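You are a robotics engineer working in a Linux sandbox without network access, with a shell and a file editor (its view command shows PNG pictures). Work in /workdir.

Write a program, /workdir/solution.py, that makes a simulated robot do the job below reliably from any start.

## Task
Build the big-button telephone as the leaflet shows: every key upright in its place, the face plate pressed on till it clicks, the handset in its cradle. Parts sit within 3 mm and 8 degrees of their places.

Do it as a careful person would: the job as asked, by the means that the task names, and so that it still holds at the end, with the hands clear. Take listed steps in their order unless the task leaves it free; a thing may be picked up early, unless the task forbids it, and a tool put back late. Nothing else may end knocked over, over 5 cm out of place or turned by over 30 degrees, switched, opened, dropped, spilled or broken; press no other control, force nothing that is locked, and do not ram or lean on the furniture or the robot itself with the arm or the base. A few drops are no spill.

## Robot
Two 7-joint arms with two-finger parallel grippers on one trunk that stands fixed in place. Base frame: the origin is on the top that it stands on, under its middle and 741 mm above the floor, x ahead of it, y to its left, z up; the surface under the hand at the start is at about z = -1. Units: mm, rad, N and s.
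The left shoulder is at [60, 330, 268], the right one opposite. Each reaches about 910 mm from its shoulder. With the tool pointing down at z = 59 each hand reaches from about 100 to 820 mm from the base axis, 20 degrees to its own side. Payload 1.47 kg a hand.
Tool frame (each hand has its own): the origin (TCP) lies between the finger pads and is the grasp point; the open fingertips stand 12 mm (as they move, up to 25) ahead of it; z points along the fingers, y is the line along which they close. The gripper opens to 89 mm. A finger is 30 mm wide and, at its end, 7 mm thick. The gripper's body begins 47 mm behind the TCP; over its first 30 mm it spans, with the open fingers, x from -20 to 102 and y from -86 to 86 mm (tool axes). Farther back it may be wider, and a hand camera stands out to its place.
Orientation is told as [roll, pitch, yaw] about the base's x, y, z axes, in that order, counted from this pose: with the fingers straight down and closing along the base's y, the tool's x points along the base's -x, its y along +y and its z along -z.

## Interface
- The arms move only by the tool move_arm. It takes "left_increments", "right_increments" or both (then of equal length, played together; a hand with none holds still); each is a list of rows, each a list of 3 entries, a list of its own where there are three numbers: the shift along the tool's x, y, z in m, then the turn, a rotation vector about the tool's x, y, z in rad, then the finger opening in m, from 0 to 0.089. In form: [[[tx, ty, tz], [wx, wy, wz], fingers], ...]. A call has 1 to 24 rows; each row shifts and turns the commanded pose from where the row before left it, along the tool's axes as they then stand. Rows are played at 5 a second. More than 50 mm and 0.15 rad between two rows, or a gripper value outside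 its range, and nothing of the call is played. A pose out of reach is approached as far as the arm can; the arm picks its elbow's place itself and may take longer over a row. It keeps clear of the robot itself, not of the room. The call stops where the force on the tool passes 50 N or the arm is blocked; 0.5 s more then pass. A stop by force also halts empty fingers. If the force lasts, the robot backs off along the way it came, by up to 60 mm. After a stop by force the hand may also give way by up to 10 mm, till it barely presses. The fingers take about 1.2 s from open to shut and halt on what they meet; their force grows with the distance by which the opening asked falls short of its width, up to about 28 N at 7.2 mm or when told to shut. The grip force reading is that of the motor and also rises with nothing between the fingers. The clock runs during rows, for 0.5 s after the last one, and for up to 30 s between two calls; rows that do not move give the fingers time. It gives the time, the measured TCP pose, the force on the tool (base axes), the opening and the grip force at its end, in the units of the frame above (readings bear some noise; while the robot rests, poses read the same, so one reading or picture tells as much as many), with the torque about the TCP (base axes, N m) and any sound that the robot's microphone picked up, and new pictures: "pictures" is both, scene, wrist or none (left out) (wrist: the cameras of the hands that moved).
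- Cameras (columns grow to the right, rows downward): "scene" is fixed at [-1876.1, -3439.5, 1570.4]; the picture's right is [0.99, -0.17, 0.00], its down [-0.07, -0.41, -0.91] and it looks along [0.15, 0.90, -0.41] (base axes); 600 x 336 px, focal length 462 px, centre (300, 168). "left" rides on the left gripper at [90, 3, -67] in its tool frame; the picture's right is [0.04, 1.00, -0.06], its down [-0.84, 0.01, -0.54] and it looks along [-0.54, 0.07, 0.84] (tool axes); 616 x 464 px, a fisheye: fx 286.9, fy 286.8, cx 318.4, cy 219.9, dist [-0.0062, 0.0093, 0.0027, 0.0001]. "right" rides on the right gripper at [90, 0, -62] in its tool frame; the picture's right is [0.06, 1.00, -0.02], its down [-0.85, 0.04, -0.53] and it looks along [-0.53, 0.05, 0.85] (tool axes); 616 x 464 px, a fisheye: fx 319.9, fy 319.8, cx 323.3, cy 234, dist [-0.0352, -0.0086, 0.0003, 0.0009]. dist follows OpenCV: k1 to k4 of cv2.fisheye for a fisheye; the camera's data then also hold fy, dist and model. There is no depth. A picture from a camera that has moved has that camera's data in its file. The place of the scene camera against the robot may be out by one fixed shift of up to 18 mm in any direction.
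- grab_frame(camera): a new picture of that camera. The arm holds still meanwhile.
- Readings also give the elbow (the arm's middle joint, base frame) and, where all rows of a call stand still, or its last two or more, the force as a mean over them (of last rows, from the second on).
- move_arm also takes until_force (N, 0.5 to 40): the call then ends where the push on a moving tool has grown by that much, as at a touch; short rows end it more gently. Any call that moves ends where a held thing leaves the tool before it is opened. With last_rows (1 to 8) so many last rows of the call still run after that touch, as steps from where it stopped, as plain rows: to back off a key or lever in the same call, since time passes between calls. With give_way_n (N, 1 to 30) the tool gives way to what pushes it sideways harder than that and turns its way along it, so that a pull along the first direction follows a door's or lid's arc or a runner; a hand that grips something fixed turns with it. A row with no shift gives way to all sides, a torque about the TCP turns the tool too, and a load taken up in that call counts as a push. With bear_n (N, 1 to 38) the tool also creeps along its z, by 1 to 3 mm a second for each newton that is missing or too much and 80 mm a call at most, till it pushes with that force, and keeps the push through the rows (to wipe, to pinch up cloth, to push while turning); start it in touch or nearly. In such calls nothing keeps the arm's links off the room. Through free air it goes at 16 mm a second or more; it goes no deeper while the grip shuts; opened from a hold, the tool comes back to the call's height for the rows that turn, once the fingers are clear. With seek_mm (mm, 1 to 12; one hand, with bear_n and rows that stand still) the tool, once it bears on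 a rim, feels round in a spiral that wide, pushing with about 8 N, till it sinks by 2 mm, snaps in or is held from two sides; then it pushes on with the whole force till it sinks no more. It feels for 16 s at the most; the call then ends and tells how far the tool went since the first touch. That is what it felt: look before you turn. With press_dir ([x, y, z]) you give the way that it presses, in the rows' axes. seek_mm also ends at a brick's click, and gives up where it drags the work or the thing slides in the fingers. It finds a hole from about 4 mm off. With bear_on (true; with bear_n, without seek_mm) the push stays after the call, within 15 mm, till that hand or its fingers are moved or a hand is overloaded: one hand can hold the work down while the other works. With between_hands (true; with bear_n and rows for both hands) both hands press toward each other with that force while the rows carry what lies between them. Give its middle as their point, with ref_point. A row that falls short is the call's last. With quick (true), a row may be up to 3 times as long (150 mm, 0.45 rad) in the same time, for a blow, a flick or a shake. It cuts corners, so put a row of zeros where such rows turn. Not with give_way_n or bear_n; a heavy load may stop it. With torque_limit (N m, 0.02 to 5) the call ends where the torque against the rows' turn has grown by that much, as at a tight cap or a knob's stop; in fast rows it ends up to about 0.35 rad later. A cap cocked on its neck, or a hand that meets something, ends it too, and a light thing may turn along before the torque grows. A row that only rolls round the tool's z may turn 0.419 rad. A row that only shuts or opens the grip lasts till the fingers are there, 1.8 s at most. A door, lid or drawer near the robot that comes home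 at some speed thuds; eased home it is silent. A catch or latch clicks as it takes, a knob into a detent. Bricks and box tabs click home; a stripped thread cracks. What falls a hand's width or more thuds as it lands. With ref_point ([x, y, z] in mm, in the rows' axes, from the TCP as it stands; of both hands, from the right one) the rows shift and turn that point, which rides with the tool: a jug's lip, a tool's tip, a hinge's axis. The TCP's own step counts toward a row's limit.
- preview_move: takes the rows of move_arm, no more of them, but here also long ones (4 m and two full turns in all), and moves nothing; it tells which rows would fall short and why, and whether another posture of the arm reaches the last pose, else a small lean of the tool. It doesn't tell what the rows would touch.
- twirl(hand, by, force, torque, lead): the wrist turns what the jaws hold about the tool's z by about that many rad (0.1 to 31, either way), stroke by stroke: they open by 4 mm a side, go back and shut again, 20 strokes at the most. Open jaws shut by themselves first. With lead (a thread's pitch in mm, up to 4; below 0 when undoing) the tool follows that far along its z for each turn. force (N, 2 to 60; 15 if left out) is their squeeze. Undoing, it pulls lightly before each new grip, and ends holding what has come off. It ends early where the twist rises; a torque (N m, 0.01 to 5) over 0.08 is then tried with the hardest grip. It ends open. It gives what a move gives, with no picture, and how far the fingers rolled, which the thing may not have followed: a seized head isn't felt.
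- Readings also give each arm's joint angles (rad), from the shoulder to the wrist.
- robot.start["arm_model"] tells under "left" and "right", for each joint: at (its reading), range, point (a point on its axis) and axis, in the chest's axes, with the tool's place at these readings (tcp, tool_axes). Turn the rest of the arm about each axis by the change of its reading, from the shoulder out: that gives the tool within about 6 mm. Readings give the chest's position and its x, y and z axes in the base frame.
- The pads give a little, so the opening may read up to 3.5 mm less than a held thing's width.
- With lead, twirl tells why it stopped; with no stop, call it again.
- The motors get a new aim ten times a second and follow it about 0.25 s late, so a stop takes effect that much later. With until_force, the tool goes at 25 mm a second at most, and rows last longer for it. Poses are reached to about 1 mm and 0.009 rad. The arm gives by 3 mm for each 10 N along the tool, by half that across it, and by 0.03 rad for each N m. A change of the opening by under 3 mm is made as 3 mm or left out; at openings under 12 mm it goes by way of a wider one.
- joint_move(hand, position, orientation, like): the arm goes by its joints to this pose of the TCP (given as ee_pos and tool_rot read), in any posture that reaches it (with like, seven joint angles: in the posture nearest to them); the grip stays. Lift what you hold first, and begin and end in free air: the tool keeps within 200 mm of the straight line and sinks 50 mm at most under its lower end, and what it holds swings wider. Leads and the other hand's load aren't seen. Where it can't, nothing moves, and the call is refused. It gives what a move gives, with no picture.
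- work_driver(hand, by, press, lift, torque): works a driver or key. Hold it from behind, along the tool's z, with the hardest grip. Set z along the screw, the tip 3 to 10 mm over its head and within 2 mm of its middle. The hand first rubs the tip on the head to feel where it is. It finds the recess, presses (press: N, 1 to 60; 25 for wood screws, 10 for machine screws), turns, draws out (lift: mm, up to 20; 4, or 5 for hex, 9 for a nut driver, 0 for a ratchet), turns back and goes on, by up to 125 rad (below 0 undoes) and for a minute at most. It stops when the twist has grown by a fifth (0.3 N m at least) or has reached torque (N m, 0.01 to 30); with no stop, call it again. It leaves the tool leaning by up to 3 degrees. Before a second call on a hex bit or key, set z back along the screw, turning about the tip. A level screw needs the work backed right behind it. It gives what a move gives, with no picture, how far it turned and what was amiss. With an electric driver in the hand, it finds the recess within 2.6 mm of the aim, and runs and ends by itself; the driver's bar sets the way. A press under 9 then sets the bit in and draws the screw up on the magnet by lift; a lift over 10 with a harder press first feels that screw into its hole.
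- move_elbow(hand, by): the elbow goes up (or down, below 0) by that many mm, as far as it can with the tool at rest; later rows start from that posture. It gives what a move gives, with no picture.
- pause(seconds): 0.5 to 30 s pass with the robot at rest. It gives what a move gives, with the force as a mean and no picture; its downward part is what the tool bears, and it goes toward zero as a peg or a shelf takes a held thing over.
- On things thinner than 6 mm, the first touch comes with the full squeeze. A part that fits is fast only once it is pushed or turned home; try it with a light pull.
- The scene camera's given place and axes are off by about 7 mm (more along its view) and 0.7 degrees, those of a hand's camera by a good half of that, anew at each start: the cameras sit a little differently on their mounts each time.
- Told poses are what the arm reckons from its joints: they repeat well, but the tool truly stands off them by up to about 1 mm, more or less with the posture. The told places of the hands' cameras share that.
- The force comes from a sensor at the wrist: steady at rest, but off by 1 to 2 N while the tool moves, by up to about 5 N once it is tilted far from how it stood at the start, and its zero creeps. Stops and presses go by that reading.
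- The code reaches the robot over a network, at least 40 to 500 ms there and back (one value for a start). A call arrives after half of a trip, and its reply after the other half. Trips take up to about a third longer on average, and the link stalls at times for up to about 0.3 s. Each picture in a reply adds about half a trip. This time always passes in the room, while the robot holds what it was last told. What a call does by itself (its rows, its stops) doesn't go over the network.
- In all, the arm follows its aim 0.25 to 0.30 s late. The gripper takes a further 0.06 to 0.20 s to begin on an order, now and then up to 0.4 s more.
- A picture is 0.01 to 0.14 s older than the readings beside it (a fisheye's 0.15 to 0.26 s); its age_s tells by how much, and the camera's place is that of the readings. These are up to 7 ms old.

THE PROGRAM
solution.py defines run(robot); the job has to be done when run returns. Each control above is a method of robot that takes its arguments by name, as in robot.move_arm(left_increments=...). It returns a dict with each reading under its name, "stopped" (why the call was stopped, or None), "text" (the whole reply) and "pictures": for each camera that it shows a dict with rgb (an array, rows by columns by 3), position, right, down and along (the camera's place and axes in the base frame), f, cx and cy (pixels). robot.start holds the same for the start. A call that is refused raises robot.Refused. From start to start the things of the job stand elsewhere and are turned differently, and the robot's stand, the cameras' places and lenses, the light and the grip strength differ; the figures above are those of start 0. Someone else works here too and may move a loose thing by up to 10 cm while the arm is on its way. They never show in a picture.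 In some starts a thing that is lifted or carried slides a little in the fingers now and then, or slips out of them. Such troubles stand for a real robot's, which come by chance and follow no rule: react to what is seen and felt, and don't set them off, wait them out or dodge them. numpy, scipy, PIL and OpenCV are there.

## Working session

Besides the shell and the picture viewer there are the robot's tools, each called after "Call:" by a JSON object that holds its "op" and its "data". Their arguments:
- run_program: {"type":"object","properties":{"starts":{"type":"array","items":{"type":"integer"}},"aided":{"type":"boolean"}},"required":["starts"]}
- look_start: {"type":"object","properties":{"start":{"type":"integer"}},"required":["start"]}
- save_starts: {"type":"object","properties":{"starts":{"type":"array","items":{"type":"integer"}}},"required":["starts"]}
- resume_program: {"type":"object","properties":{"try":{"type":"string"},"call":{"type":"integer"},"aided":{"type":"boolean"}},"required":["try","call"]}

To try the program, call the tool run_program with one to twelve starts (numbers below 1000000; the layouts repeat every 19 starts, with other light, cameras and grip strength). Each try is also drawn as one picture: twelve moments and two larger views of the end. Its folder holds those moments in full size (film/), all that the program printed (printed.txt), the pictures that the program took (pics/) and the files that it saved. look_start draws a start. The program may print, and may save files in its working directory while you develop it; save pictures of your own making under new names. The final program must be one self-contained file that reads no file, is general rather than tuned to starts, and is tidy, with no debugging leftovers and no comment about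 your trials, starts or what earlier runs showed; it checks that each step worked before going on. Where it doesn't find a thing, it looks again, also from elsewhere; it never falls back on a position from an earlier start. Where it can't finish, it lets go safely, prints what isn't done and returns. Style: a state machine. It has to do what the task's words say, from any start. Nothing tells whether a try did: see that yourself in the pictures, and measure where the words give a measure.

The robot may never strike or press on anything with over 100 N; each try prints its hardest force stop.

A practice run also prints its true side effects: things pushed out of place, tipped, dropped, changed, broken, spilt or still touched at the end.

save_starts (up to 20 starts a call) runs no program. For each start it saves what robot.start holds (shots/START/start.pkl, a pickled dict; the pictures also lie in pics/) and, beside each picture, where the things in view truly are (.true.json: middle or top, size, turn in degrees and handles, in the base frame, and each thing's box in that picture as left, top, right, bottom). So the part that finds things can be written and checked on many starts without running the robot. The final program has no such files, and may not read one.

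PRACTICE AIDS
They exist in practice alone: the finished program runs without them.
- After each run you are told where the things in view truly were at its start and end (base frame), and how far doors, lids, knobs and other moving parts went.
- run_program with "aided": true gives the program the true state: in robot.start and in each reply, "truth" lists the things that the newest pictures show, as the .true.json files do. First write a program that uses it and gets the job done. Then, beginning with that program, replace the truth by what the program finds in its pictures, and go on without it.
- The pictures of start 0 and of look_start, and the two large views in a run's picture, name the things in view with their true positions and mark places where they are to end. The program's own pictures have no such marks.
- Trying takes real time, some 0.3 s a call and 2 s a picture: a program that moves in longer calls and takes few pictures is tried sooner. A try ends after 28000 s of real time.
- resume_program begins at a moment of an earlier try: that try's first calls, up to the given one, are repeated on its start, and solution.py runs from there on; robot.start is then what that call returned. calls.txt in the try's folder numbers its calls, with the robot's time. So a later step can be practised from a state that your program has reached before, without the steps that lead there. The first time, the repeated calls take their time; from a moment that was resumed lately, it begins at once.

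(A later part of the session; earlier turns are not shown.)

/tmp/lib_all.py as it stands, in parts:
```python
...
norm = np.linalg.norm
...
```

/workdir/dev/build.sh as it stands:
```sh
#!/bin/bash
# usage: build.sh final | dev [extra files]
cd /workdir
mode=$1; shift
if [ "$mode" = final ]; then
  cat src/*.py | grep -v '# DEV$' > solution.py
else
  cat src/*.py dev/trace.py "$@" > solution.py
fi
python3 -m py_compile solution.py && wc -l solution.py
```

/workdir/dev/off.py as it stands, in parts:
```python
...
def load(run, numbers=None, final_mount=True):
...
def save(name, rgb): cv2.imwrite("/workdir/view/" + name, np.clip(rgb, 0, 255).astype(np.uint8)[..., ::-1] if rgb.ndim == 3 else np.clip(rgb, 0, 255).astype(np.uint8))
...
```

```bash
cd /workdir && cat src/60_pilot.py
```

```text
# --------------------------------------------------------------------------- planning

CRUISE_HEIGHT = 52.0
SIDESTEPS = [np.zeros(3)] + [length * spin(k * np.pi / 4)[0] for length in (20, 40, 60) for k in range(8)]
OPEN_MIDDLE = (290.0, 0.0)
HUBS = [(), (OPEN_MIDDLE,), ((330.0, 170.0),), ((330.0, -170.0),), ((200.0, 110.0),), ((200.0, -110.0),)]


def with_costs(choices, extra_cost):
    """Adds a cost to each of these sorted (cost, choice) pairs and sorts them anew, only as far as they are needed."""
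    queue = []
    for order, (cost, choice) in enumerate(choices):
        while queue and queue[0][0] <= cost:
            yield heapq.heappop(queue)[::2]
        heapq.heappush(queue, (cost + extra_cost(choice), order, choice))
    yield from (entry[::2] for entry in sorted(queue) if np.isfinite(entry[0]))


class Grasp:
    """A way to hold a part: `held` is its pose in the tool's frame. A rough one is good only for setting it aside."""

    def __init__(self, arm, part, held, width, rough):
        self.arm, self.part, self.held, self.width, self.rough = arm, part, held, width, rough
        self.opening, self.free_force = WIDE_OPEN, None

    def tool_for(self, pose):
        """Where the tool is when the part has this pose."""
        return pose @ self.held.inverse()

    @property
    def lean(self):
        """The tool's lean when the part is upright."""
        return np.arctan2(self.held.R[0, 2], -self.held.R[2, 2])

    @property
    def resting_tool(self):
        """The tool's axes, at yaw zero, that bring the part as nearly upright as the hand can."""
        middle = (min(LEANS) + max(LEANS)) / 2
        return Pose(R=tool_axes(0.0, np.clip(middle + wrap(self.lean - middle), min(LEANS), max(LEANS))))

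    @property
    def length(self):
        """How far the part stretches along the pads."""
        return abs(self.held.R[0]) @ self.part.size

    def likeness(self, other):
        """1 for the same grasp, less for another one with the same hand, and 0 with the other hand."""
        alike = norm(turn_vector(self.held.R @ other.held.R.T)) < 0.1
        return (self.arm is other.arm) * (1.0 if alike else 0.3)

    def close_on(self, pose):
        """The fingers, closing on a part that lay at this pose, have centred it and turned it square to them."""
        change = self.arm.pose.inverse() @ pose @ self.held.inverse()
        pads = (tip_length(self.width) - 4) * UP
        pitch = turn(turn_vector(change.R) * (0, 1, 0))
        self.held = Pose(change(pads) * (1, 0, 1), pitch) @ Pose(-pads) @ self.held

    def slides(self):
        """Poses that the part may have taken between the fingers, the likeliest first."""
        pads = Pose((tip_length(self.width) - 4) * UP)
        shifts = [x for x in (0, 10, -10, 20, -20, 30, -30) if abs(x) < 5 + self.length / 3]
        for pitch, z, x in itertools.product((0.0, 0.17, -0.17, 0.35, -0.35), (0, 8), shifts):
            yield pads @ Pose((x, 0, z), turn((0.0, pitch, 0.0))) @ pads.inverse() @ self.held

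    def points(self):
        load = [block.surface(18.0) for block in self.part.blocks(self.held)]
        return np.vstack([hand_points(round(self.width)), *load])


class Planner:
    """Chooses ways and grasps that the arms can follow and that keep clear of what is on the bench."""

    def __init__(self, bench):
        self.bench = bench

    def aloft(self, pose, points, height=CRUISE_HEIGHT):
        """The pose, raised until the points pass over all that lies on the table."""
        floor = self.bench.housing.floor if self.bench.housing else 0.0
        return pose.raised(max(0.0, floor + height - pose(points)[:, 2].min()))

    def way_out(self, pose, points):
        """The nearest pose aloft, and well clear of the fixtures, to which the way is straight; or None."""
        aloft, points = self.aloft(pose, points), pose(points)
        near = [fixture for fixture in self.bench.fixtures if clearance(points, [fixture]) < 80]
        for sidestep in SIDESTEPS:
            shift = aloft.p + sidestep - pose.p
            if all(clearance(points + share * shift, near) > 3 + 7 * share for share in (1.0, 0.25, 0.5, 0.75)):
                return aloft.moved(sidestep)
        return None

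    def is_free(self, arm, pose, points, margin=6.0):
        return arm.reach_margin(pose) > 0 and clearance(pose(points), self.bench.fixtures) > margin

    def sweep(self, arm, start, end, hubs):
        """Poses from start to end by way of the hubs, with the last joint turning evenly."""
        corners = np.array([start.p, *[(x, y, (start.p[2] + end.p[2]) / 2) for x, y in hubs], end.p])
        lengths = np.r_[0, np.cumsum(norm(np.diff(corners, axis=0), axis=1) + 1e-6)]
        (lean, yaw), (last_lean, _) = lean_and_yaw(start.R @ FINGERS_DOWN), lean_and_yaw(end.R @ FINGERS_DOWN)
        twist = arm.twist_after(arm.twist_now(), end) - arm.twist_now()

        def pose_at(share):
            place = [np.interp(share * lengths[-1], lengths, values) for values in corners.T]
            leaning = turn(lean + share * (last_lean - lean))
            swing = wrap(arm.heading(Pose(place, leaning @ FINGERS_DOWN)) - arm.heading(start))
            return Pose(place, leaning @ tool_axes(yaw + swing + share * twist))

        shares = np.linspace(0, 1, 25)
        fine = [pose_at(share) for share in shares]
        rows = np.r_[0, np.cumsum([max(norm(b.p - a.p) / 40, norm(turn_vector(b.R @ a.R.T)) / 0.135, 1e-6)
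                                   for a, b in zip(fine, fine[1:])])]
        return [pose_at(share) for share in np.interp(np.linspace(0, rows[-1], int(rows[-1]) + 2), rows, shares)]

    def route(self, arm, target, points):
        """The poses of a way to the target for a tool with these points, or None."""
        start, end = (self.way_out(pose, points) or self.aloft(pose, points) for pose in (arm.aim, target))
        margin = min(6.0, *(clearance(pose(points), self.bench.fixtures) - 1 for pose in (start, end)))
        previews = 0
        for extra, hubs in itertools.product((0.0, 70.0, 220.0), HUBS):
            way = [self.aloft(pose.raised(-extra), points).raised(extra) for pose in self.sweep(arm, start, end, hubs)]
            if all(self.is_free(arm, pose, points, margin) for pose in way[1:]):
                poses = arm.line(*way, target, step=45.0)
                if arm.can_follow(poses):
                    return poses
                previews += 1
                if previews == 3:
                    break
        return None

    def placings(self, grasp, twist):
        """The part's poses in its seat that the arm can give it, the one with the least turning first."""
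        arm, found = grasp.arm, []
        for yaw in grasp.part.TURNS:
            tool = grasp.tool_for(self.bench.seat(grasp.part) @ Pose(R=spin(yaw)))
            if abs(arm.twist(tool)) < EASY_TWIST and self.is_free(arm, tool, hand_points(round(grasp.width))):
                found.append((abs(arm.twist(tool) - twist), yaw))
        return sorted(found)

    def grasps(self, part, arms, busy_arm):
        """The ways to take a part from where it lies, the best first."""
        pose = part.pose
        near = [block for block in self.bench.low_obstacles(part) if block.distance(pose.p) < 170]
        near.append(Box((-300, -300, -50), (300, 300, -1), Pose(pose.p).at_height(part.lowest(pose))))
        choices = sorted(((cost + 1.5 * (arm is not busy_arm), Grasp(arm, part, tool.inverse() @ pose, width, rough))
                          for tool, width, cost, rough in part.holds() for arm in arms), key=lambda choice: choice[0])
        choices = with_costs(choices, lambda grasp: self.effort(grasp, grasp.tool_for(pose)))
        return (grasp for _, grasp in with_costs(choices, lambda grasp: self.fit_in(grasp, grasp.tool_for(pose), near)))

    def effort(self, grasp, tool):
        """How awkward a grasp is for the arm, from the taking to the putting down."""
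        arm = grasp.arm
        twist, margin = arm.twist(tool), arm.reach_margin(tool)
        if margin <= 0 or abs(twist) >= EASY_TWIST:
            return np.inf
        placings = [] if grasp.rough else self.placings(grasp, twist)
        turning = 0.4 * abs(twist - arm.twist_now()) + (0.4 * placings[0][0] if placings else 8)
        strain = 1.6 * max(0, abs(twist) - 2.6) + max(0, 25 - margin) / 8
        regrasps = np.interp((grasp.resting_tool @ grasp.held).tilt, (0.3, 0.65, 1.45, 1.9), (0, 1, 1, 2))
        return turning + strain + 8 * regrasps + 4 * sum(map(grasp.likeness, grasp.part.failed_grasps))

    def fit_in(self, grasp, tool, obstacles):
        """Gives a grasp the opening that leaves the fingers the most room, and tells how awkward its place is."""
        above = tool.raised(grasp.part.grip_depth + 14)
        if not self.is_free(grasp.arm, tool, hand_points(round(grasp.width)), 4.0):
            return np.inf
        openings = [round(grasp.width + gap) for gap in (16, 11, 7)]
        shut, *rooms = (clearance(tool(hand_points(opening)), obstacles) for opening in [round(grasp.width)] + openings)
        room, grasp.opening = max((min(room, shut + 1.5, 0.2 * (opening - grasp.width)), opening)
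                                  for room, opening in zip(rooms, openings))
        hand = hand_points(grasp.opening)
        points = np.vstack([tool(hand), above(hand)])
        if room < -3 or clearance(points, self.bench.fixtures) < 4 or not self.way_out(above, hand):
            return np.inf
        far_out = max(0, abs(points[:, 1]).max() - 520, points[:, 0].max() - 700)
        return 2 * (3.3 - room) + 30 * (room < 0.5) + far_out / 10

    def stances(self, arm, eye, *attitudes):
        """The free ones of the tool poses that have the camera at `eye` and one of these (yaw, lean)."""
        poses = [Pose(eye, tool_axes(*attitude)) @ Pose(-arm.camera_in_tool.p) for attitude in attitudes]
        return (pose for pose in poses if self.is_free(arm, pose, hand_points(WIDE_OPEN), 12.0))

    def sights(self, arm, spot, eye):
        """Up to three free tool poses that have the camera at `eye` and the spot well in its view."""
        def shows(pose):
            right, down, along = (pose @ arm.camera_in_tool).local(spot)
            return abs(right) < 0.75 * along and -0.55 * along < down < 0.4 * along - 0.3 * abs(right)

        def grazes_a_finger(pose):
            return any(block.placed(pose).hides(eye, spot, 14.0) for block in finger_blocks(WIDE_OPEN))

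        heading = np.arctan2(eye[1] - arm.shoulder[1], eye[0] - arm.shoulder[0])
        attitudes = [(heading + arm.outward * aside, lean)
                     for lean in (0.35, 0.55, 0.0, -0.3) for aside in (0.5, 1.1, 1.8, 2.8, -0.8, -1.5, -2.4)]
        return sorted(filter(shows, self.stances(arm, eye, *attitudes)), key=grazes_a_finger)[:3]

    def viewpoints(self, grasp):
        """Poses like that of a grasp, from which the camera looks down on the part."""
        part, arm, points = grasp.part, grasp.arm, hand_points(grasp.opening)
        tool = grasp.tool_for(part.pose)
        lean, _ = lean_and_yaw(tool.R @ FINGERS_DOWN)
        shares = max(0.0, 0.85 - grasp.length / 180), 0.3, 0.0
        for (height, righting), share in itertools.product(((115, 0.0), (165, 0.0), (205, 0.6)), shares):
            pose = tool.moved(0.0, -righting * lean)
            offset = pose(arm.camera_in_tool.p) - part.pose.p
            rise = height + part.size[2] + part.size.max() / 4 - offset[2]
            pose = self.aloft(pose.moved(np.r_[-share * offset[:2], rise]), points)
            ray = (pose @ arm.camera_in_tool).local(part.pose.p)
            if ray[2] > 0.8 * norm(ray) and self.is_free(arm, pose, points):
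                yield pose

    def resting_places(self, grasp):
        """Tool poses that put the held part down on free spots of the mat, the handiest first."""
        arm, part, housing, found = grasp.arm, grasp.part, self.bench.housing, []
        obstacles, radius = self.bench.low_obstacles(part) + self.bench.fixtures, norm(part.size[:2]) / 2
        corners = part.blocks(grasp.resting_tool @ grasp.held)[0].corners
        resting = grasp.resting_tool.moved(-np.r_[corners.mean(0)[:2], grasp.resting_tool(grasp.points())[:, 2].min()])
        for x, y in itertools.product(np.arange(-330.0, 400.0, 25.0), np.arange(-105.0, 170.0, 25.0)):
            spot = housing.spot((x, y, -Housing.SIZE[2]))
            on_mat = -housing.block(Housing.OVER_THE_MAT).distance(spot.p)
            room = min(clearance(spot.p + 6 * UP, obstacles), on_mat + 0.2 * radius) - radius
            if room < -0.4 * radius or norm((spot.p - arm.shoulder)[:2]) < 270:
                continue
            cost = 5 * self.bench.clutter(spot, radius + 10) + norm(spot.p - arm.aim.p) / 100 - min(room, 30) / 6
            for yaw in np.arange(8) * np.pi / 4:
                tool = spot @ Pose(R=spin(yaw)) @ resting
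                if arm.reach_margin(tool) > 15 and abs(arm.twist(tool)) < 2.6:
                    found.append((cost + abs(arm.twist(tool) - arm.twist_now()), tool))
        for _, tool in sorted(found, key=lambda entry: entry[0]):
            if clearance(tool(grasp.points()), obstacles) > 8:
                yield tool
```

```bash
cd /workdir && cat src/70_machine.py
```

```text
# --------------------------------------------------------------------------- the state machine

class State(enum.Enum):
    SURVEY = "survey"
    CHOOSE = "choose"
    SEARCH = "search"
    INSPECT = "inspect"
    LOCATE = "locate"
    PICK = "pick"
    ALIGN = "align"
    INSERT = "insert"
    PRESS = "press"
    CHECK = "check"
    SET_ASIDE = "set_aside"
    REGROUP = "regroup"
    WITHDRAW = "withdraw"
    DONE = "done"


class Builder:
    """Each state is a method that does one step and gives the state that follows."""

    MOST_SETBACKS, MOST_STEPS = 14, 120
    LOOKOUTS = [(270, -90), (430, -60), (430, -310), (260, -320), (120, -150), (120, 130), (430, 180), (270, 400),
                (430, 430), (20, -170), (20, 170), (200, -480)]

    def __init__(self, robot):
        self.robot = robot
        self.arms = [Arm(robot, "left"), Arm(robot, "right")]
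        self.bench = Bench(self.arms)
        self.planner = Planner(self.bench)
        self.arm = self.arms[1]
        self.part = self.grasp = self.close_up = self.target = self.last_seen = self.suspect = None
        self.holding = self.housing_in_doubt = False
        self.setbacks, self.steps, self.visits = (collections.Counter() for _ in range(3))

    def run(self, state=State.SURVEY):
        while state is not State.DONE:
            state = trace_state(self, state)  # DEV
            if state is State.DONE: break  # DEV
            self.steps[self.part] += 1
            if self.steps[self.part] > self.MOST_STEPS:
                state = State.WITHDRAW
            try:
                state = getattr(self, state.value)()
            except (Setback, self.robot.Refused) as setback:
                state = self.recover(state, setback)

    def recover(self, state, setback):
        print(f"{self.part.name if self.part else 'housing'}, {state.value}: {setback}")
        self.setbacks[self.part] += 1
        if self.holding and self.arm.width < self.grasp.width / 2:
            self.holding = False
            self.part.forget()
        elif self.grasp:
            self.part.failed_grasps.append(self.grasp)
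        if isinstance(setback, Missing):
            self.part.misses.append(self.last_seen)
            self.part.forget()
        if state is State.WITHDRAW:
            return State.DONE
        if self.setbacks[self.part] > self.MOST_SETBACKS + self.holding:
            return State.WITHDRAW
        if self.holding:
            return State.ALIGN if state is State.INSERT and self.setbacks[self.part] % 2 else State.SET_ASIDE
        return State.SURVEY if self.part is None else State.INSPECT if state is State.REGROUP else State.REGROUP

    # ----- moves that the states share

    def travel(self, *targets, **options):
        """Takes the working hand to the first of the targets that there is a way to. Tells whether there was one."""
        opening = max(self.arm.opening, options.get("opening", 0))
        points = self.grasp.points() if self.holding else hand_points(round(opening))
        for target in targets:
            poses = self.planner.route(self.arm, target, points)
            if poses:
                self.follow(poses, **options)
                return True
        return bool(targets) and self.back_out(points) and self.travel(*targets, **options)

    def back_out(self, points):
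        """If the hand is cornered, takes it back along the way it came, and tells so."""
        arm, way = self.arm, []
        if not arm.trail or self.planner.route(arm, arm.parking, points):
            return False
        while arm.trail and norm(arm.trail[-1].p[:2] - OPEN_MIDDLE) > 80:
            way.append(self.planner.aloft(arm.trail.pop(), points, CRUISE_HEIGHT - 14))
        self.follow(arm.line(*(pose for pose in way if self.planner.is_free(arm, pose, points, 2.0))))
        trace("backed out", len(way))  # DEV
        arm.trail.clear()
        return True

    def follow(self, poses, **options):
        """Plays poses that lie in free air."""
        stopped = self.arm.play(poses, **options)
        if self.holding:
            self.last_seen = self.arm.pose(self.grasp.held.p)
        if stopped:
            raise Setback(stopped)
        self.arm.trust_readings()
        self.arm.trail.extend(poses)

    def park(self):
        if not self.travel(self.arm.parking, self.arm.parking.moved((-40, 0, 0))):
            raise Setback("no way to park the hand")

    def use(self, arm):
        """Changes hands. The idle arm turns its shoulder's bulge out of the other's way."""
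        if arm is not self.arm:
            self.park()
            self.arm.swivel(TUCKED_SWIVEL)
            self.arm = arm
        if arm.tucked:
            arm.swivel(0.0)

    def look_from(self, arm, poses, opening=WIDE_OPEN):
        """A view from the first of these tool poses that the arm gets to, or None."""
        poses = list(poses)
        if poses:
            self.use(arm)
        return arm.look() if self.travel(*poses, opening=opening, picture=True) else None

    def look_at(self, spot, *offsets, arms=None):
        """A view of a spot from the first of these offsets that a hand's camera gets to, or None."""
        for arm in arms or sorted(self.arms, key=lambda arm: -arm.outward * spot[1] - 150 * (arm is self.arm)):
            view = self.look_from(arm, sum((self.planner.sights(arm, spot, spot + offset) for offset in offsets), []))
            if view:
                return view
        return None

    def refit_housing(self, view, part_pose):
        """The housing has some play in its brackets. Tells False if a view that should show it does not."""
        housing, blocks = self.bench.housing, self.bench.seated_blocks() + self.part.blocks(part_pose)
        if np.sum(housing.edges_in(view, blocks)[:, 2] >= 0) < 40:
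            trace("refit hidden")  # DEV
            return True
        before = housing.pose
        share = housing.refit([view], (2, 2, 0.5, 0.02, 1e-5), (8, 4, 2, 2), blocks=blocks, least_share=0.5)
        trace("refit %.2f" % share, housing.pose, housing.pose.p - before.p, len(housing.edges_in(view, blocks)))  # DEV
        housing.pose, self.housing_in_doubt = housing.pose.at_height(before.p[2]), share < 0.5
        return not self.housing_in_doubt

    def feel_deck(self):
        """Touches the housing's deck, to make the heights that the camera tells agree with the fingertips."""
        arm, housing = self.arm, self.bench.housing
        spot = housing.spot(Housing.BARE_SPOT).raised(tip_length(0.0))
        poses = [spot @ Pose(R=tool_axes(yaw)) for yaw in (np.pi / 2, -np.pi / 2)]
        poses.sort(key=lambda pose: abs(arm.twist(pose)))
        if not self.travel(*(pose.raised(14) for pose in poses), opening=0.0, settle=3):
            raise Setback("no way to the housing's deck")
        arm.go(arm.aim.raised(-24), step=3.0, until_force=3.0)
        arm.play([], settle=2, bear_n=5.0)
        error = (arm.pose.p[2] - spot.p[2]) * UP
        trace("deck felt", error[2])  # DEV
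        self.follow(arm.line(arm.aim.raised(15)))
        if norm(error) > 4:
            raise Setback("the deck is not felt where it was seen")
        housing.pose = housing.pose.moved(error)
        arm.mount_error = arm.mount_error.moved(error @ (arm.pose @ arm.camera_in_tool).R)

    # ----- states

    def survey(self):
        """Finds the housing and the leaflet, learns how each camera sits, and notes the parts in view."""
        bench, stances, overviews, scales = self.bench, self.planner.stances, [], []
        for arm in self.arms:
            side, shift = arm.outward, 40 * spin(2.4 * self.setbacks[None])[0] * min(self.setbacks[None], 2)
            view = self.look_from(arm, stances(arm, shift + (290.0, 40 + 150 * side, 400.0), (0.2 * side, 0.25)))
            housing = view and Housing.find(view)
            if not housing:
                raise Setback("the housing does not show")
            bench.housing, views = housing, [view]
            for yaw, lean, back, height in ((0.0, 0.5, 0, 150), (1.4, -0.2, 110, 130), (2.8, 0.15, 60, 140)):
                eye = housing.pose.p + spin(side * yaw) @ (-back, 0, height)
                views.append(self.look_from(arm, stances(arm, eye, (side * yaw, lean), (side * (yaw + 0.3), lean))))
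            share = housing.refit(list(filter(None, views)), (10, 10, 10, 0.05, 0.05), (30, 20, 12, 8, 4, 2, 2),
                                  mount_leeway=(4, 0.01), least_share=0.55)
            trace("CAL %.2f" % share, housing.pose, "%.4f" % housing.scale, arm.mount_error.p, turn_vector(arm.mount_error.R) * 100)  # DEV
            if share < 0.55 or not all(views):
                raise Setback("the views of the housing do not agree")
            self.feel_deck()
            overviews.append(view)
            scales.append(housing.scale)
        attitudes = [(housing.pose.yaw + yaw, -0.45) for yaw in (np.pi / 2, 1.3)]
        view = self.look_from(arm, stances(arm, housing.pose((0, 10, 320)), *attitudes))
        if not view:
            raise Setback("no view of the leaflet")
        bench.leaflet, bench.overviews = Leaflet.find(view, housing), overviews
        bench.fixtures.append(bench.leaflet)
        housing.scale = np.mean(scales)
        bench.lay_out()
        for view in overviews[::-1]:
            unseen = [part for part in bench.parts if not part.pose and part not in bench.keys]
            bench.notice(view, unseen, housing.floor)
        return State.CHOOSE

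    def choose(self):
        for arm in self.arms:
            arm.clicked = False
        self.part = next((part for part in self.bench.parts if not part.seated), None)
        self.grasp = self.last_seen = None
        return State.INSPECT if self.part else State.WITHDRAW

    def search(self):
        """Looks for the part where it was last seen, then from the lookouts all over the table."""
        bench, part, housing = self.bench, self.part, self.bench.housing
        spots = sorted(self.LOOKOUTS, key=lambda spot: self.visits[spot])
        if self.last_seen is not None:
            spots = [tuple(self.last_seen[:2])] + sorted(spots, key=lambda spot: norm(self.last_seen[:2] - spot))
        views = []
        for spot in spots:
            view = self.look_at(np.r_[spot, housing.floor] + 30 * spin(2.4 * self.visits[spot])[0], 225 * UP)
            self.visits[spot] += 1
            if not view:
                continue
            views.append(view)
            bench.notice(view, [other for other in bench.parts if not (other.pose or other.seated)], housing.floor)
            for level in bench.levels(view, part):
                if not part.pose:
                    bench.notice(view, [part], level, TILTS)
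            if bench.may_be_seated(view, part):
                part.pose = bench.seat(part)
                return State.PRESS
            if part.pose:
                return State.INSPECT
            self.suspect = bench.dark_patch(view, part, spot) if part.handled and part in bench.keys else None
            if self.suspect is not None:
                return State.LOCATE
        if part.ROLLS:
            bench.notice_overturned(views, part)
            if part.pose:
                return State.INSPECT
        self.setbacks[part] += 2
        part.least_certainty, part.misses = part.least_certainty - 0.06, []
        raise Setback("not found")

    def inspect(self):
        """Looks at the part from close by, with the hand turned as it will take it."""
        part, bench = self.part, self.bench
        if not part.pose:
            return State.SEARCH
        self.last_seen = self.suspect = part.pose(part.size * UP / 2)
        if bench.lies_awry(part):
            return State.LOCATE
        inward, expected = np.r_[OPEN_MIDDLE - part.pose.p[:2], 0.0], part.pose
        offsets = [(170 + part.size.max() / 4) * UP + share * inward for share in (0.0, 0.2, 0.4)]
        for grasp in itertools.islice(self.planner.grasps(part, self.arms, self.arm), 8):
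            self.grasp, viewpoints = grasp, () if grasp.rough else self.planner.viewpoints(grasp)
            self.close_up = (self.look_from(grasp.arm, viewpoints, grasp.opening)
                             or self.look_at(expected.p, *offsets, arms=[grasp.arm]))
            if self.close_up:
                break
        else:
            part.forget()
            raise Setback("out of reach")
        part.forget()
        bench.notice(self.close_up, bench.keys, expected.p[2] if part in bench.keys else bench.housing.floor)
        if part not in bench.keys:
            pose, share = part.settle(expected, self.close_up)
            share -= part.colour_misfit(self.close_up, pose)
            trace("inspect %.2f" % share, pose)  # DEV
            if share > min(0.7, part.least_certainty):
                bench.note(part, part.right_way_round(self.close_up, pose), share)
        if not part.pose:
            raise Missing("not where it was")
        if bench.wants_press(part):
            return State.PRESS
        return State.INSPECT if norm(part.pose.p - expected.p) > 30 or bench.lies_awry(part) else State.PICK

    def locate(self):
        """Finds out how a key lies that has dropped; it may be on its side or on its face."""
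        part, bench = self.part, self.bench
        spot = np.r_[self.suspect[:2], bench.housing.pose.p[2]]
        offsets = [spin(swerve) @ offset for offset in ((100, 0, 148), (90, 0, 210)) for swerve in (0.0, 0.7, -0.7)]
        views = list(filter(None, [self.look_at(spot, *offsets @ spin(side)) for side in (2.1, 0.0, -2.1)]))
        for view in views[:1]:
            bench.notice(view, bench.keys, bench.housing.floor)
        part.pose = bench.find_tumbled(views, part, spot) if len(views) > 1 else None
        if not part.pose:
            part.misses.append(spot)
            return State.SEARCH
        if bench.wants_press(part):
            return State.PRESS
        part.tumbled = bench.lies_awry(part)
        return State.PICK if part.tumbled else State.INSPECT

    def pick(self):
        """Measures the part once more from just above it, and takes it."""
        part, arms = self.part, self.arms if self.part.tumbled else [self.arm]
        for grasp in itertools.islice(self.planner.grasps(part, arms, self.arm), 10):
            self.use(grasp.arm)
            arm, tool = grasp.arm, grasp.tool_for(part.pose)
            way = self.planner.route(arm, tool.raised(part.grip_depth + 14), hand_points(grasp.opening))
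            if way and arm.can_follow(way + [tool]):
                break
            part.failed_grasps.append(grasp)
        else:
            raise Setback("no way to take it")
        self.grasp = grasp
        self.follow(way, opening=grasp.opening, settle=3, picture=not part.tumbled)
        if not part.tumbled:
            pose, share = part.measure([self.close_up, arm.look()])
            trace("pick %.2f" % share, pose, trace_error(part, pose))  # DEV
            if share < 0.55:
                raise Missing("it has moved")
            part.pose, tool = pose, grasp.tool_for(pose)
        trace("grasp lean %.2f width %.1f open %d rough %d left %.2f" % (grasp.lean, grasp.width, grasp.opening, grasp.rough, (grasp.resting_tool @ grasp.held).tilt))  # DEV
        self.follow(arm.line(tool.at_height(max(arm.aim.p[2], tool.p[2] + 12))))
        grasp.free_force = arm.force - part.WEIGHT * UP
        if arm.go(tool, step=8.0, until_force=5.0):
            if arm.pose.p[2] - tool.p[2] > part.grip_depth - 3.5:
                raise Setback("the fingers met something")
            arm.go(arm.aim.raised(1.5))
        self.take_up()
        return State.SET_ASIDE if grasp.rough else State.ALIGN

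    def take_up(self):
        """Shuts the fingers and lifts. A part that chatters when it is clamped on its rest is lifted as they shut."""
        part, arm, grasp = self.part, self.arm, self.grasp
        grasp.close_on(part.pose)
        part.handled, part.presses = True, 0
        if part.CHATTERS:
            arm.grip(grasp.width + 3)
            arm.go(arm.aim.raised(6.0), step=1.5, opening=0.0)
        else:
            arm.grip(0.0)
        if abs(arm.width - grasp.width + 0.5) > (0.4 * grasp.width if grasp.rough else 3.0):
            arm.grip(grasp.opening)
            raise Missing("the fingers did not close on it as they should")
        if grasp.rough:
            grasp.width = arm.width
        self.holding, part.misses = True, []
        self.lift()

    def lift(self):
        """Lifts the held part clear; out of the housing bit by bit, since jammed there it would take that along."""
        arm, grasp, start = self.arm, self.grasp, self.arm.aim
        careful = self.bench.housing.block(Housing.BODY).distance(start(grasp.held.p)) < 30
        for rise in (3, 5, 7, 9, 11, 14) if careful else (14,):
            self.follow(arm.line(start.raised(rise), step=7.0))
            if careful and arm.force[2] < grasp.free_force[2] - 1.6:
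                arm.go(start.raised(rise - 3), step=2.0)
                self.let_go(grasp.opening)
                raise Setback("it is caught in the housing")

    def measure_hold(self, view):
        """Sees how the part sits between the fingers now; it may have slid or swung there."""
        grasp, best = self.grasp, (None, 0.0)
        for held in grasp.slides():
            pose, share = self.part.fit(view.tool @ held, [view], (0.6, 0.3, 2, 0.01, 0.05, 0.01), 6.0, view.tool.R)
            if share > best[1] + 0.05:
                best = view.tool.inverse() @ pose, share
            if share > 0.8:
                break
        held, share = best
        trace("hold %.2f" % share, "d", held.p - grasp.held.p, "deg", np.degrees(turn_vector(held.R @ grasp.held.R.T)), trace_error(self.part, view.tool @ held)) if held else None  # DEV
        if share < 0.55:
            raise Setback("it does not sit in the fingers as it did")
        grasp.held = held

    def align(self):
        """Carries the part over its seat and measures it against the housing there."""
        part, arm, grasp = self.part, self.arm, self.grasp
        for _, yaw in self.planner.placings(grasp, arm.twist_now()):
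            above = self.bench.housing.spot(part.SEAT * (1, 1, 0) + part.HOVER) @ Pose(R=spin(yaw))
            if self.travel(grasp.tool_for(above), picture=True):
                break
        else:
            raise Setback("held so, it cannot be brought to its seat")
        view = arm.look()
        self.measure_hold(view)
        if abs(grasp.lean) > MOST_LEAN:
            return State.SET_ASIDE
        if not self.refit_housing(view, view.tool @ grasp.held):
            raise Setback("the housing is not seen where it was")
        self.target = grasp.tool_for(self.bench.seat(part) @ Pose(R=spin(yaw)))
        return State.INSERT

    def insert(self):
        """Lowers the part into its seat as far as the fingers have room, and lets go."""
        part, arm, grasp, target = self.part, self.arm, self.grasp, self.target
        entry, fingers, grasp.free_force = part.scale * part.ENTRY, hand_points(round(grasp.width)), arm.force
        neighbours = self.bench.seated_blocks() if part in self.bench.keys else []
        rest = next(height for height in itertools.count(part.RELEASE, 0.25)
                    if clearance(target.raised(height)(fingers), neighbours) > 0)
        if entry - rest < 1.2:
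            raise Setback("held too deep to go in beside its neighbours")

        def height():
            return arm.pose.p[2] - target.p[2]

        self.follow(arm.line(target.at_height(arm.aim.p[2]), target.raised(entry + 4), step=12.0), settle=1)
        for _ in range(2):
            if arm.correction(target):
                self.follow([arm.correction(target)], settle=1)
        trace("over", (arm.pose @ grasp.held).p - (target @ grasp.held).p, np.degrees(turn_vector(arm.pose.R @ target.R.T)), "entry %.1f rest %.1f" % (entry, rest))  # DEV
        bottom = target.p[2] + (rest or -4.0)
        arm.go(arm.aim.at_height(bottom), step=3.0, until_force=5.0)
        trace("height %.1f" % height(), arm.force)  # DEV
        if height() > max(rest + 1.0, 2.5):
            arm.bear(6.0)
            trace("height after push %.1f" % height(), arm.force, arm.pose.p - target.p)  # DEV
            if height() > entry - 2.0:
                arm.seek()
                trace("height after seek %.1f" % height(), arm.force, arm.pose.p - target.p)  # DEV
            arm.ease()
            if height() > max(entry - 2.0, rest + 1.0):
                self.lift()
                raise Setback("it does not go in")
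        self.let_go(grasp.width + 3)
        return State.PRESS

    def let_go(self, opening):
        arm = self.arm
        arm.play([], opening=opening, settle=4, give_way_n=1.5)
        self.holding = self.part.tumbled = False
        self.part.pose = arm.pose @ self.grasp.held
        away = -arm.aim.R[:, 2] if self.grasp.rough else UP
        self.follow(arm.line(arm.aim.moved((self.part.grip_depth + 5) * away), step=8.0))

    def press(self):
        """Pushes the part home with the fingertips, giving way sideways so that it stays straight."""
        part, arm = self.part, self.arm
        spot, opening = part.PRESS
        part.presses += 1
        top = self.bench.seat(part) @ Pose(part.scale * np.array(spot) + tip_length(opening) * UP)
        homes = [top @ Pose(R=tool_axes(grip[0] + flip)) for grip in part.GRIPS for flip in (0.0, np.pi)]
        home = min(homes, key=lambda pose: abs(arm.twist(pose) - arm.twist_now()))
        above = home.raised(part.scale * part.ENTRY + 4)
        if norm(arm.aim.p[:2] - home.p[:2]) < 8 and norm(turn_vector(arm.aim.R @ home.R.T)) < 0.3:
            self.follow(arm.line(above), opening=opening, settle=3)
        elif not self.travel(above.raised(12), opening=opening, settle=3):
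            raise Setback("no way to press it")
        arm.go(home.raised(-6), step=4.0, until_force=3.0)
        heights = [arm.pose.p[2] - home.p[2]]
        for force in (10.0, 18.0, 26.0, 33.0, 38.0):
            if heights[-1] < -4:
                break
            nearly_home = heights[-1] < 0.8 and not part.CLICKS
            arm.bear(force - 4 * nearly_home)
            heights.append(arm.pose.p[2] - home.p[2])
            at_rest = heights[-1] < 1.2 and heights[-2] - heights[-1] < 0.6
            if heights[-1] > part.ENTRY - 1.5 or (arm.clicked if part.CLICKS else at_rest):
                break
        trace("press", np.round(heights, 1), arm.force, arm.clicked)  # DEV
        arm.ease()
        self.follow(arm.line(arm.aim.raised(15)))
        if heights[-1] < -4:
            raise Missing("the fingers do not meet it")
        if abs(heights[-1]) > 1.8:
            raise Setback("it is not home")
        return State.CHECK

    def check(self):
        """Sees whether the part sits in its place, with a second look from elsewhere if in doubt."""
        part, bench = self.part, self.bench
        self.follow(self.arm.line(self.arm.aim.at_height(bench.housing.pose.p[2] + 75)), opening=60.0, picture=True)
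        for look in (self.arm.look, lambda: self.look_at(bench.seat(part).p, 165 * UP)):
            view = look()
            if view and self.refit_housing(view, bench.seat(part)) and bench.shows_seated(view, part):
                part.seated = True
                return State.CHOOSE
        raise Setback("it is not seen in its place")

    def set_aside(self):
        """Puts the part down on a free spot of the mat, as upright as the hand can turn it, to take it anew."""
        part, arm, grasp = self.part, self.arm, self.grasp
        for tool in itertools.islice(self.planner.resting_places(grasp), 6):
            if self.travel(tool.raised(22)):
                arm.go(tool.raised(-12), step=4.0, until_force=3.0)
                self.let_go(grasp.width + 16)
                if part.pose.tilt < 0.7:
                    upright = Pose(part.pose.p, spin(part.pose.yaw))
                    part.pose = upright.at_height(self.bench.housing.floor + part.LIES_AT)
                return State.REGROUP
        raise Setback("no free spot to put it down")

    def regroup(self):
        """Gets ready for another attempt: eases the arm's posture and, if need be, finds the housing anew."""
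        if self.arm.elbow_swing > 0.8:
            self.park()
            self.arm.swivel(0.0)
        view = self.housing_in_doubt and self.look_at(self.bench.housing.pose.p, 280 * UP)
        if view:
            self.bench.find_housing_again(view)
        return State.INSPECT

    def withdraw(self):
        """Tells what is left undone, puts down what the hand still holds, and takes the hand away."""
        for part in self.bench.parts:
            if not part.seated:
                print(f"Not done: the {part.name} is not in its place.")
        if not self.bench.parts:
            print("Not done: the housing could not be measured, so nothing is built.")
        if self.holding:
            self.arm.go(self.arm.aim.at_height(self.bench.housing.floor), step=5.0, until_force=3.0)
            self.let_go(self.grasp.opening)
        self.park()
        return State.DONE


def run(robot):
    Builder(robot).run()
```

```bash
cd /workdir && sed -n '/^class Speaker/,/^class Plate/p' src/45_parts.py; ls runs/035_start46/pics | head -80 | tr '\n' ' '; grep -n "note display\|view" runs/035_start46/printed.txt | head -60
```

```text
class Speaker(Part):
    SIZE, FACE = (34.4, 34.4, 11.0), 11.0
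    SEAT, ENTRY = Housing.SPEAKER_RING, 3.8
    TURNS = tuple(np.arange(12) * np.pi / 6)
    GRIPS, GRIP_LEVEL = [(yaw, 0.0, 0.0, 34.2) for yaw in TURNS[:6]], 4.5
    ROLLS = [((np.pi / 2, 0, 0), (0.0, -8.0, 5.5), 34.2), ((np.pi, 0, 0), (0.0, 0.0, 9.0), 34.2)]
    PRESS, CERTAIN = ((0.0, 0.0, FACE), 18.0), 0.87
    EDGES = np.vstack([circle_edges(FACE * UP, 17.2, DARKER), circle_edges(FACE * UP, 15.2, LIGHTER),
                       circle_edges(FACE * UP, 4.3, DARKER, 16)])
    RIMS = np.array([spin(k * np.pi / 8) @ (17.3, 0.0, z) for k in range(16) for z in (0.3, 10.7)])

    def edges(self, eye):
        rims = self.RIMS[::2] if eye[2] < -0.6 * norm(eye) else self.RIMS
        return self.EDGES if self.shows_face(eye) else outline_edges(rims, 0.0, eye, ANY_CHANGE, 2.0)


class Display(Part):
    SIZE, FACE = (66.9, 26.8, 17.3), 17.3
    SEAT, ENTRY = Board.SEAT + Board.FACE * UP, 8.3
    GRIPS, GRIP_LEVEL = [(0.0, x, 0.0, 26.8) for x in (0.0, -22.0, 22.0)], 9.5
    ROLLS = [((np.pi / 2, 0, 0), (0.0, -2.0, 11.0), 66.9), ((np.pi, 0, 0), (0.0, 0.0, 12.0), 66.9)]
    PRESS = (0.0, 0.0, FACE), 13.0
    PALE, CERTAIN, TINTS = True, 0.68, ((-0.2, 0.17), (0.05, 0.42))
    EDGES = np.vstack([rectangle_edges(FACE * UP, SIZE, ANY_CHANGE, 2.0),
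                       rectangle_edges(FACE * UP, (61.6, 21.2), LESS_YELLOW, 2.5)])

    def edges(self, eye):
        """Close under the hand the shiny frame mirrors the fingers, so that any colour may show on it."""
        if not self.shows_face(eye):
            corners = self.blocks(Pose())[0].corners / self.scale
            facing = corners[:, 1] * eye[1] > 0 if abs(eye[1]) > -eye[2] else corners[:, 2] < 1
            return outline_edges(corners[facing], 0.0, eye, ANY_CHANGE, 2.0)
        return self.EDGES if eye[2] > 130 else self.EDGES * (np.arange(12) < 9)


class Plate(Part):
188_right.json 188_right.png 190_right.json 190_right.png 192_right.json 192_right.png 200_left.json 200_left.png 209_right.json 209_right.png 218_left.json 218_left.png 227_right.json 227_right.png 229_right.json 229_right.png 232_right.json 232_right.png 234_right.json 234_right.png 236_right.json 236_right.png 239_right.json 239_right.png 241_right.json 241_right.png 250_left.json 250_left.png 257_right.json 257_right.png 259_right.json 259_right.png 268_left.json 268_left.png 276_right.json 276_right.png 279_right.json 279_right.png 287_left.json 287_left.png 289_left.json 289_left.png 291_left.json 291_left.png 294_left.json 294_left.png 296_left.json 296_left.png 298_left.json 298_left.png 300_left.json 300_left.png 302_left.json 302_left.png 311_right.json 311_right.png 313_right.json 313_right.png 316_right.json 316_right.png 323_left.json 323_left.png 325_left.json 325_left.png 333_right.json 333_right.png 340_left.json 340_left.png 347_right.json 347_right.png 354_right.json 354_right.png 356_right.json 356_right.png 358_right.json 358_right.png 367_left.json 367_left.png 369_left.json 369_left.png 
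```

View /workdir/runs/035_start46/film.png

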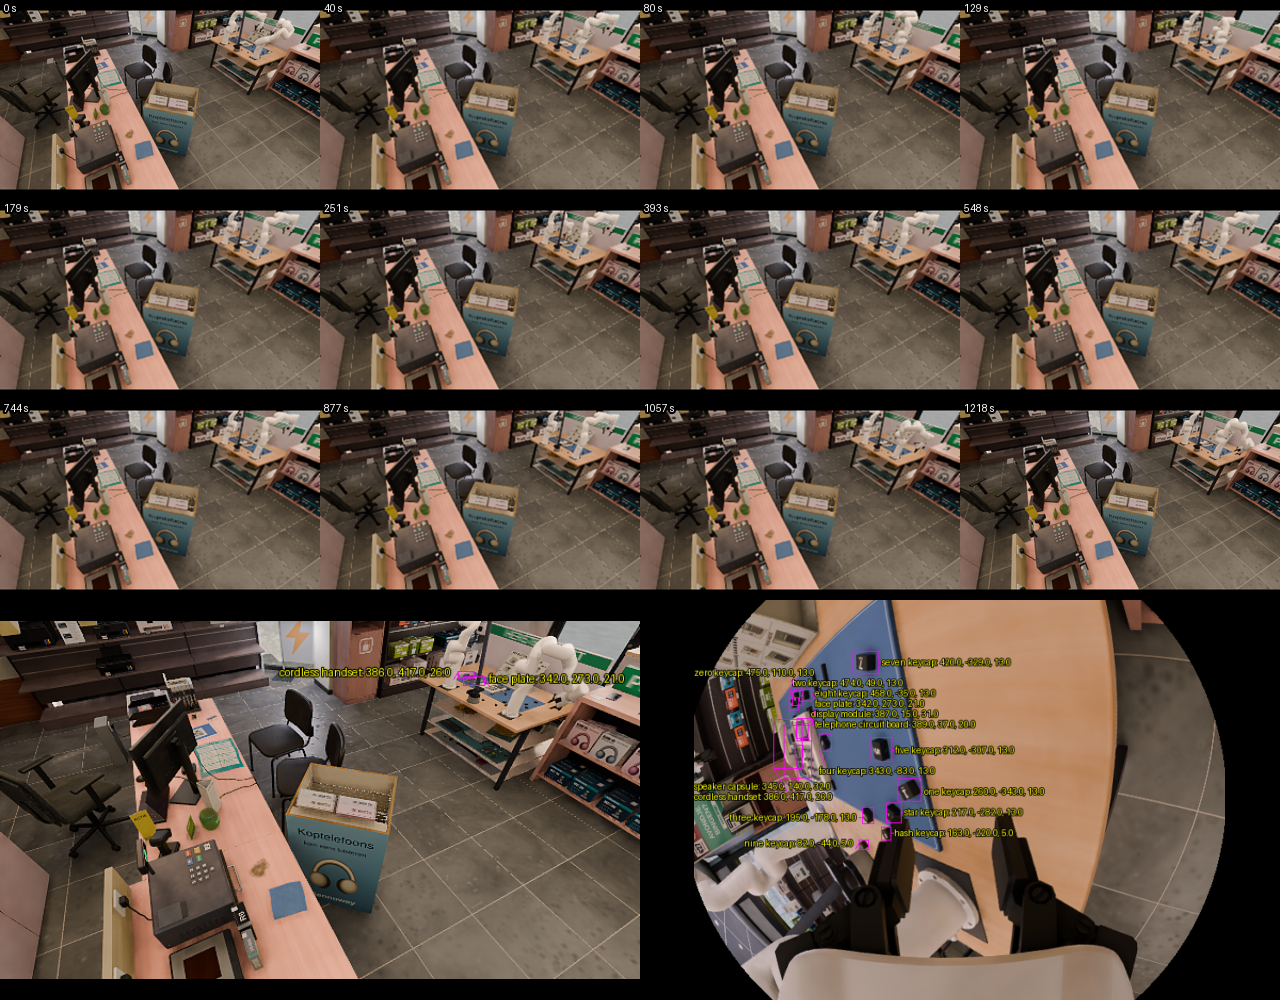

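```bash
cd /workdir && python3 - <<'E'
import json,glob,numpy as np
from PIL import Image
best=[]
for f in sorted(glob.glob('runs/035_start46/pics/*.json')):
    d=json.load(open(f))
    p=np.array(d['position'])
    best.append((np.linalg.norm(p[:2]-(387,15)),f))
best.sort()
print(best[:3])
ims=[Image.open(f.replace('.json','.png')) for _,f in best[:2]]
W=Image.new('RGB',(1232,464))
for i,m in enumerate(ims): W.paste(m,(616*i,0))
W.save('view/a.png')
E
```

```text
[(np.float64(28.611186623417094), 'runs/035_start46/pics/294_left.json'), (np.float64(30.401480227120498), 'runs/035_start46/pics/415_right.json'), (np.float64(31.10257224089354), 'runs/035_start46/pics/354_right.json')]
```

View /workdir/view/a.png

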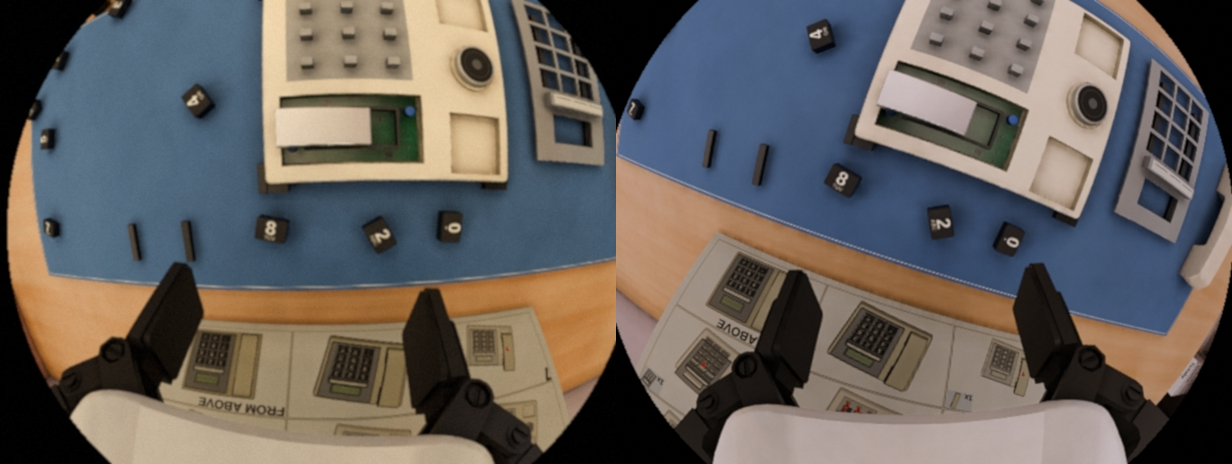

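```bash
cd /workdir && export OMP_NUM_THREADS=1 OPENBLAS_NUM_THREADS=1 && cat dev/ed.py && dev/build.sh final && awk 'length>120{print FILENAME": "FNR": "length}' solution.py; grep -n "trace\|DEV\|self.last\b\|truth" solution.py; python3 -m pyflakes solution.py 2>&1 | head; tail -30 runs/035_start46/printed.txt | cut -c1-150
```

```text
import glob
def sub(f, a, b):
    f = glob.glob(f"/workdir/src/{f}*.py")[0] if not f.endswith(".py") else f
    s = open(f).read(); assert s.count(a) == 1, (f, s.count(a), a); open(f, "w").write(s.replace(a, b, 1))
def between(f, a, b, new):
    """replaces from the start of a up to the start of b"""
    f = glob.glob(f"/workdir/src/{f}*.py")[0] if not f.endswith(".py") else f
    s = open(f).read(); i = s.index(a); j = s.index(b, i + 1) if b else len(s); open(f, "w").write(s[:i] + new + s[j:])
2078 solution.py
solution.py: 731: 122
python3.13: No module named pyflakes
```

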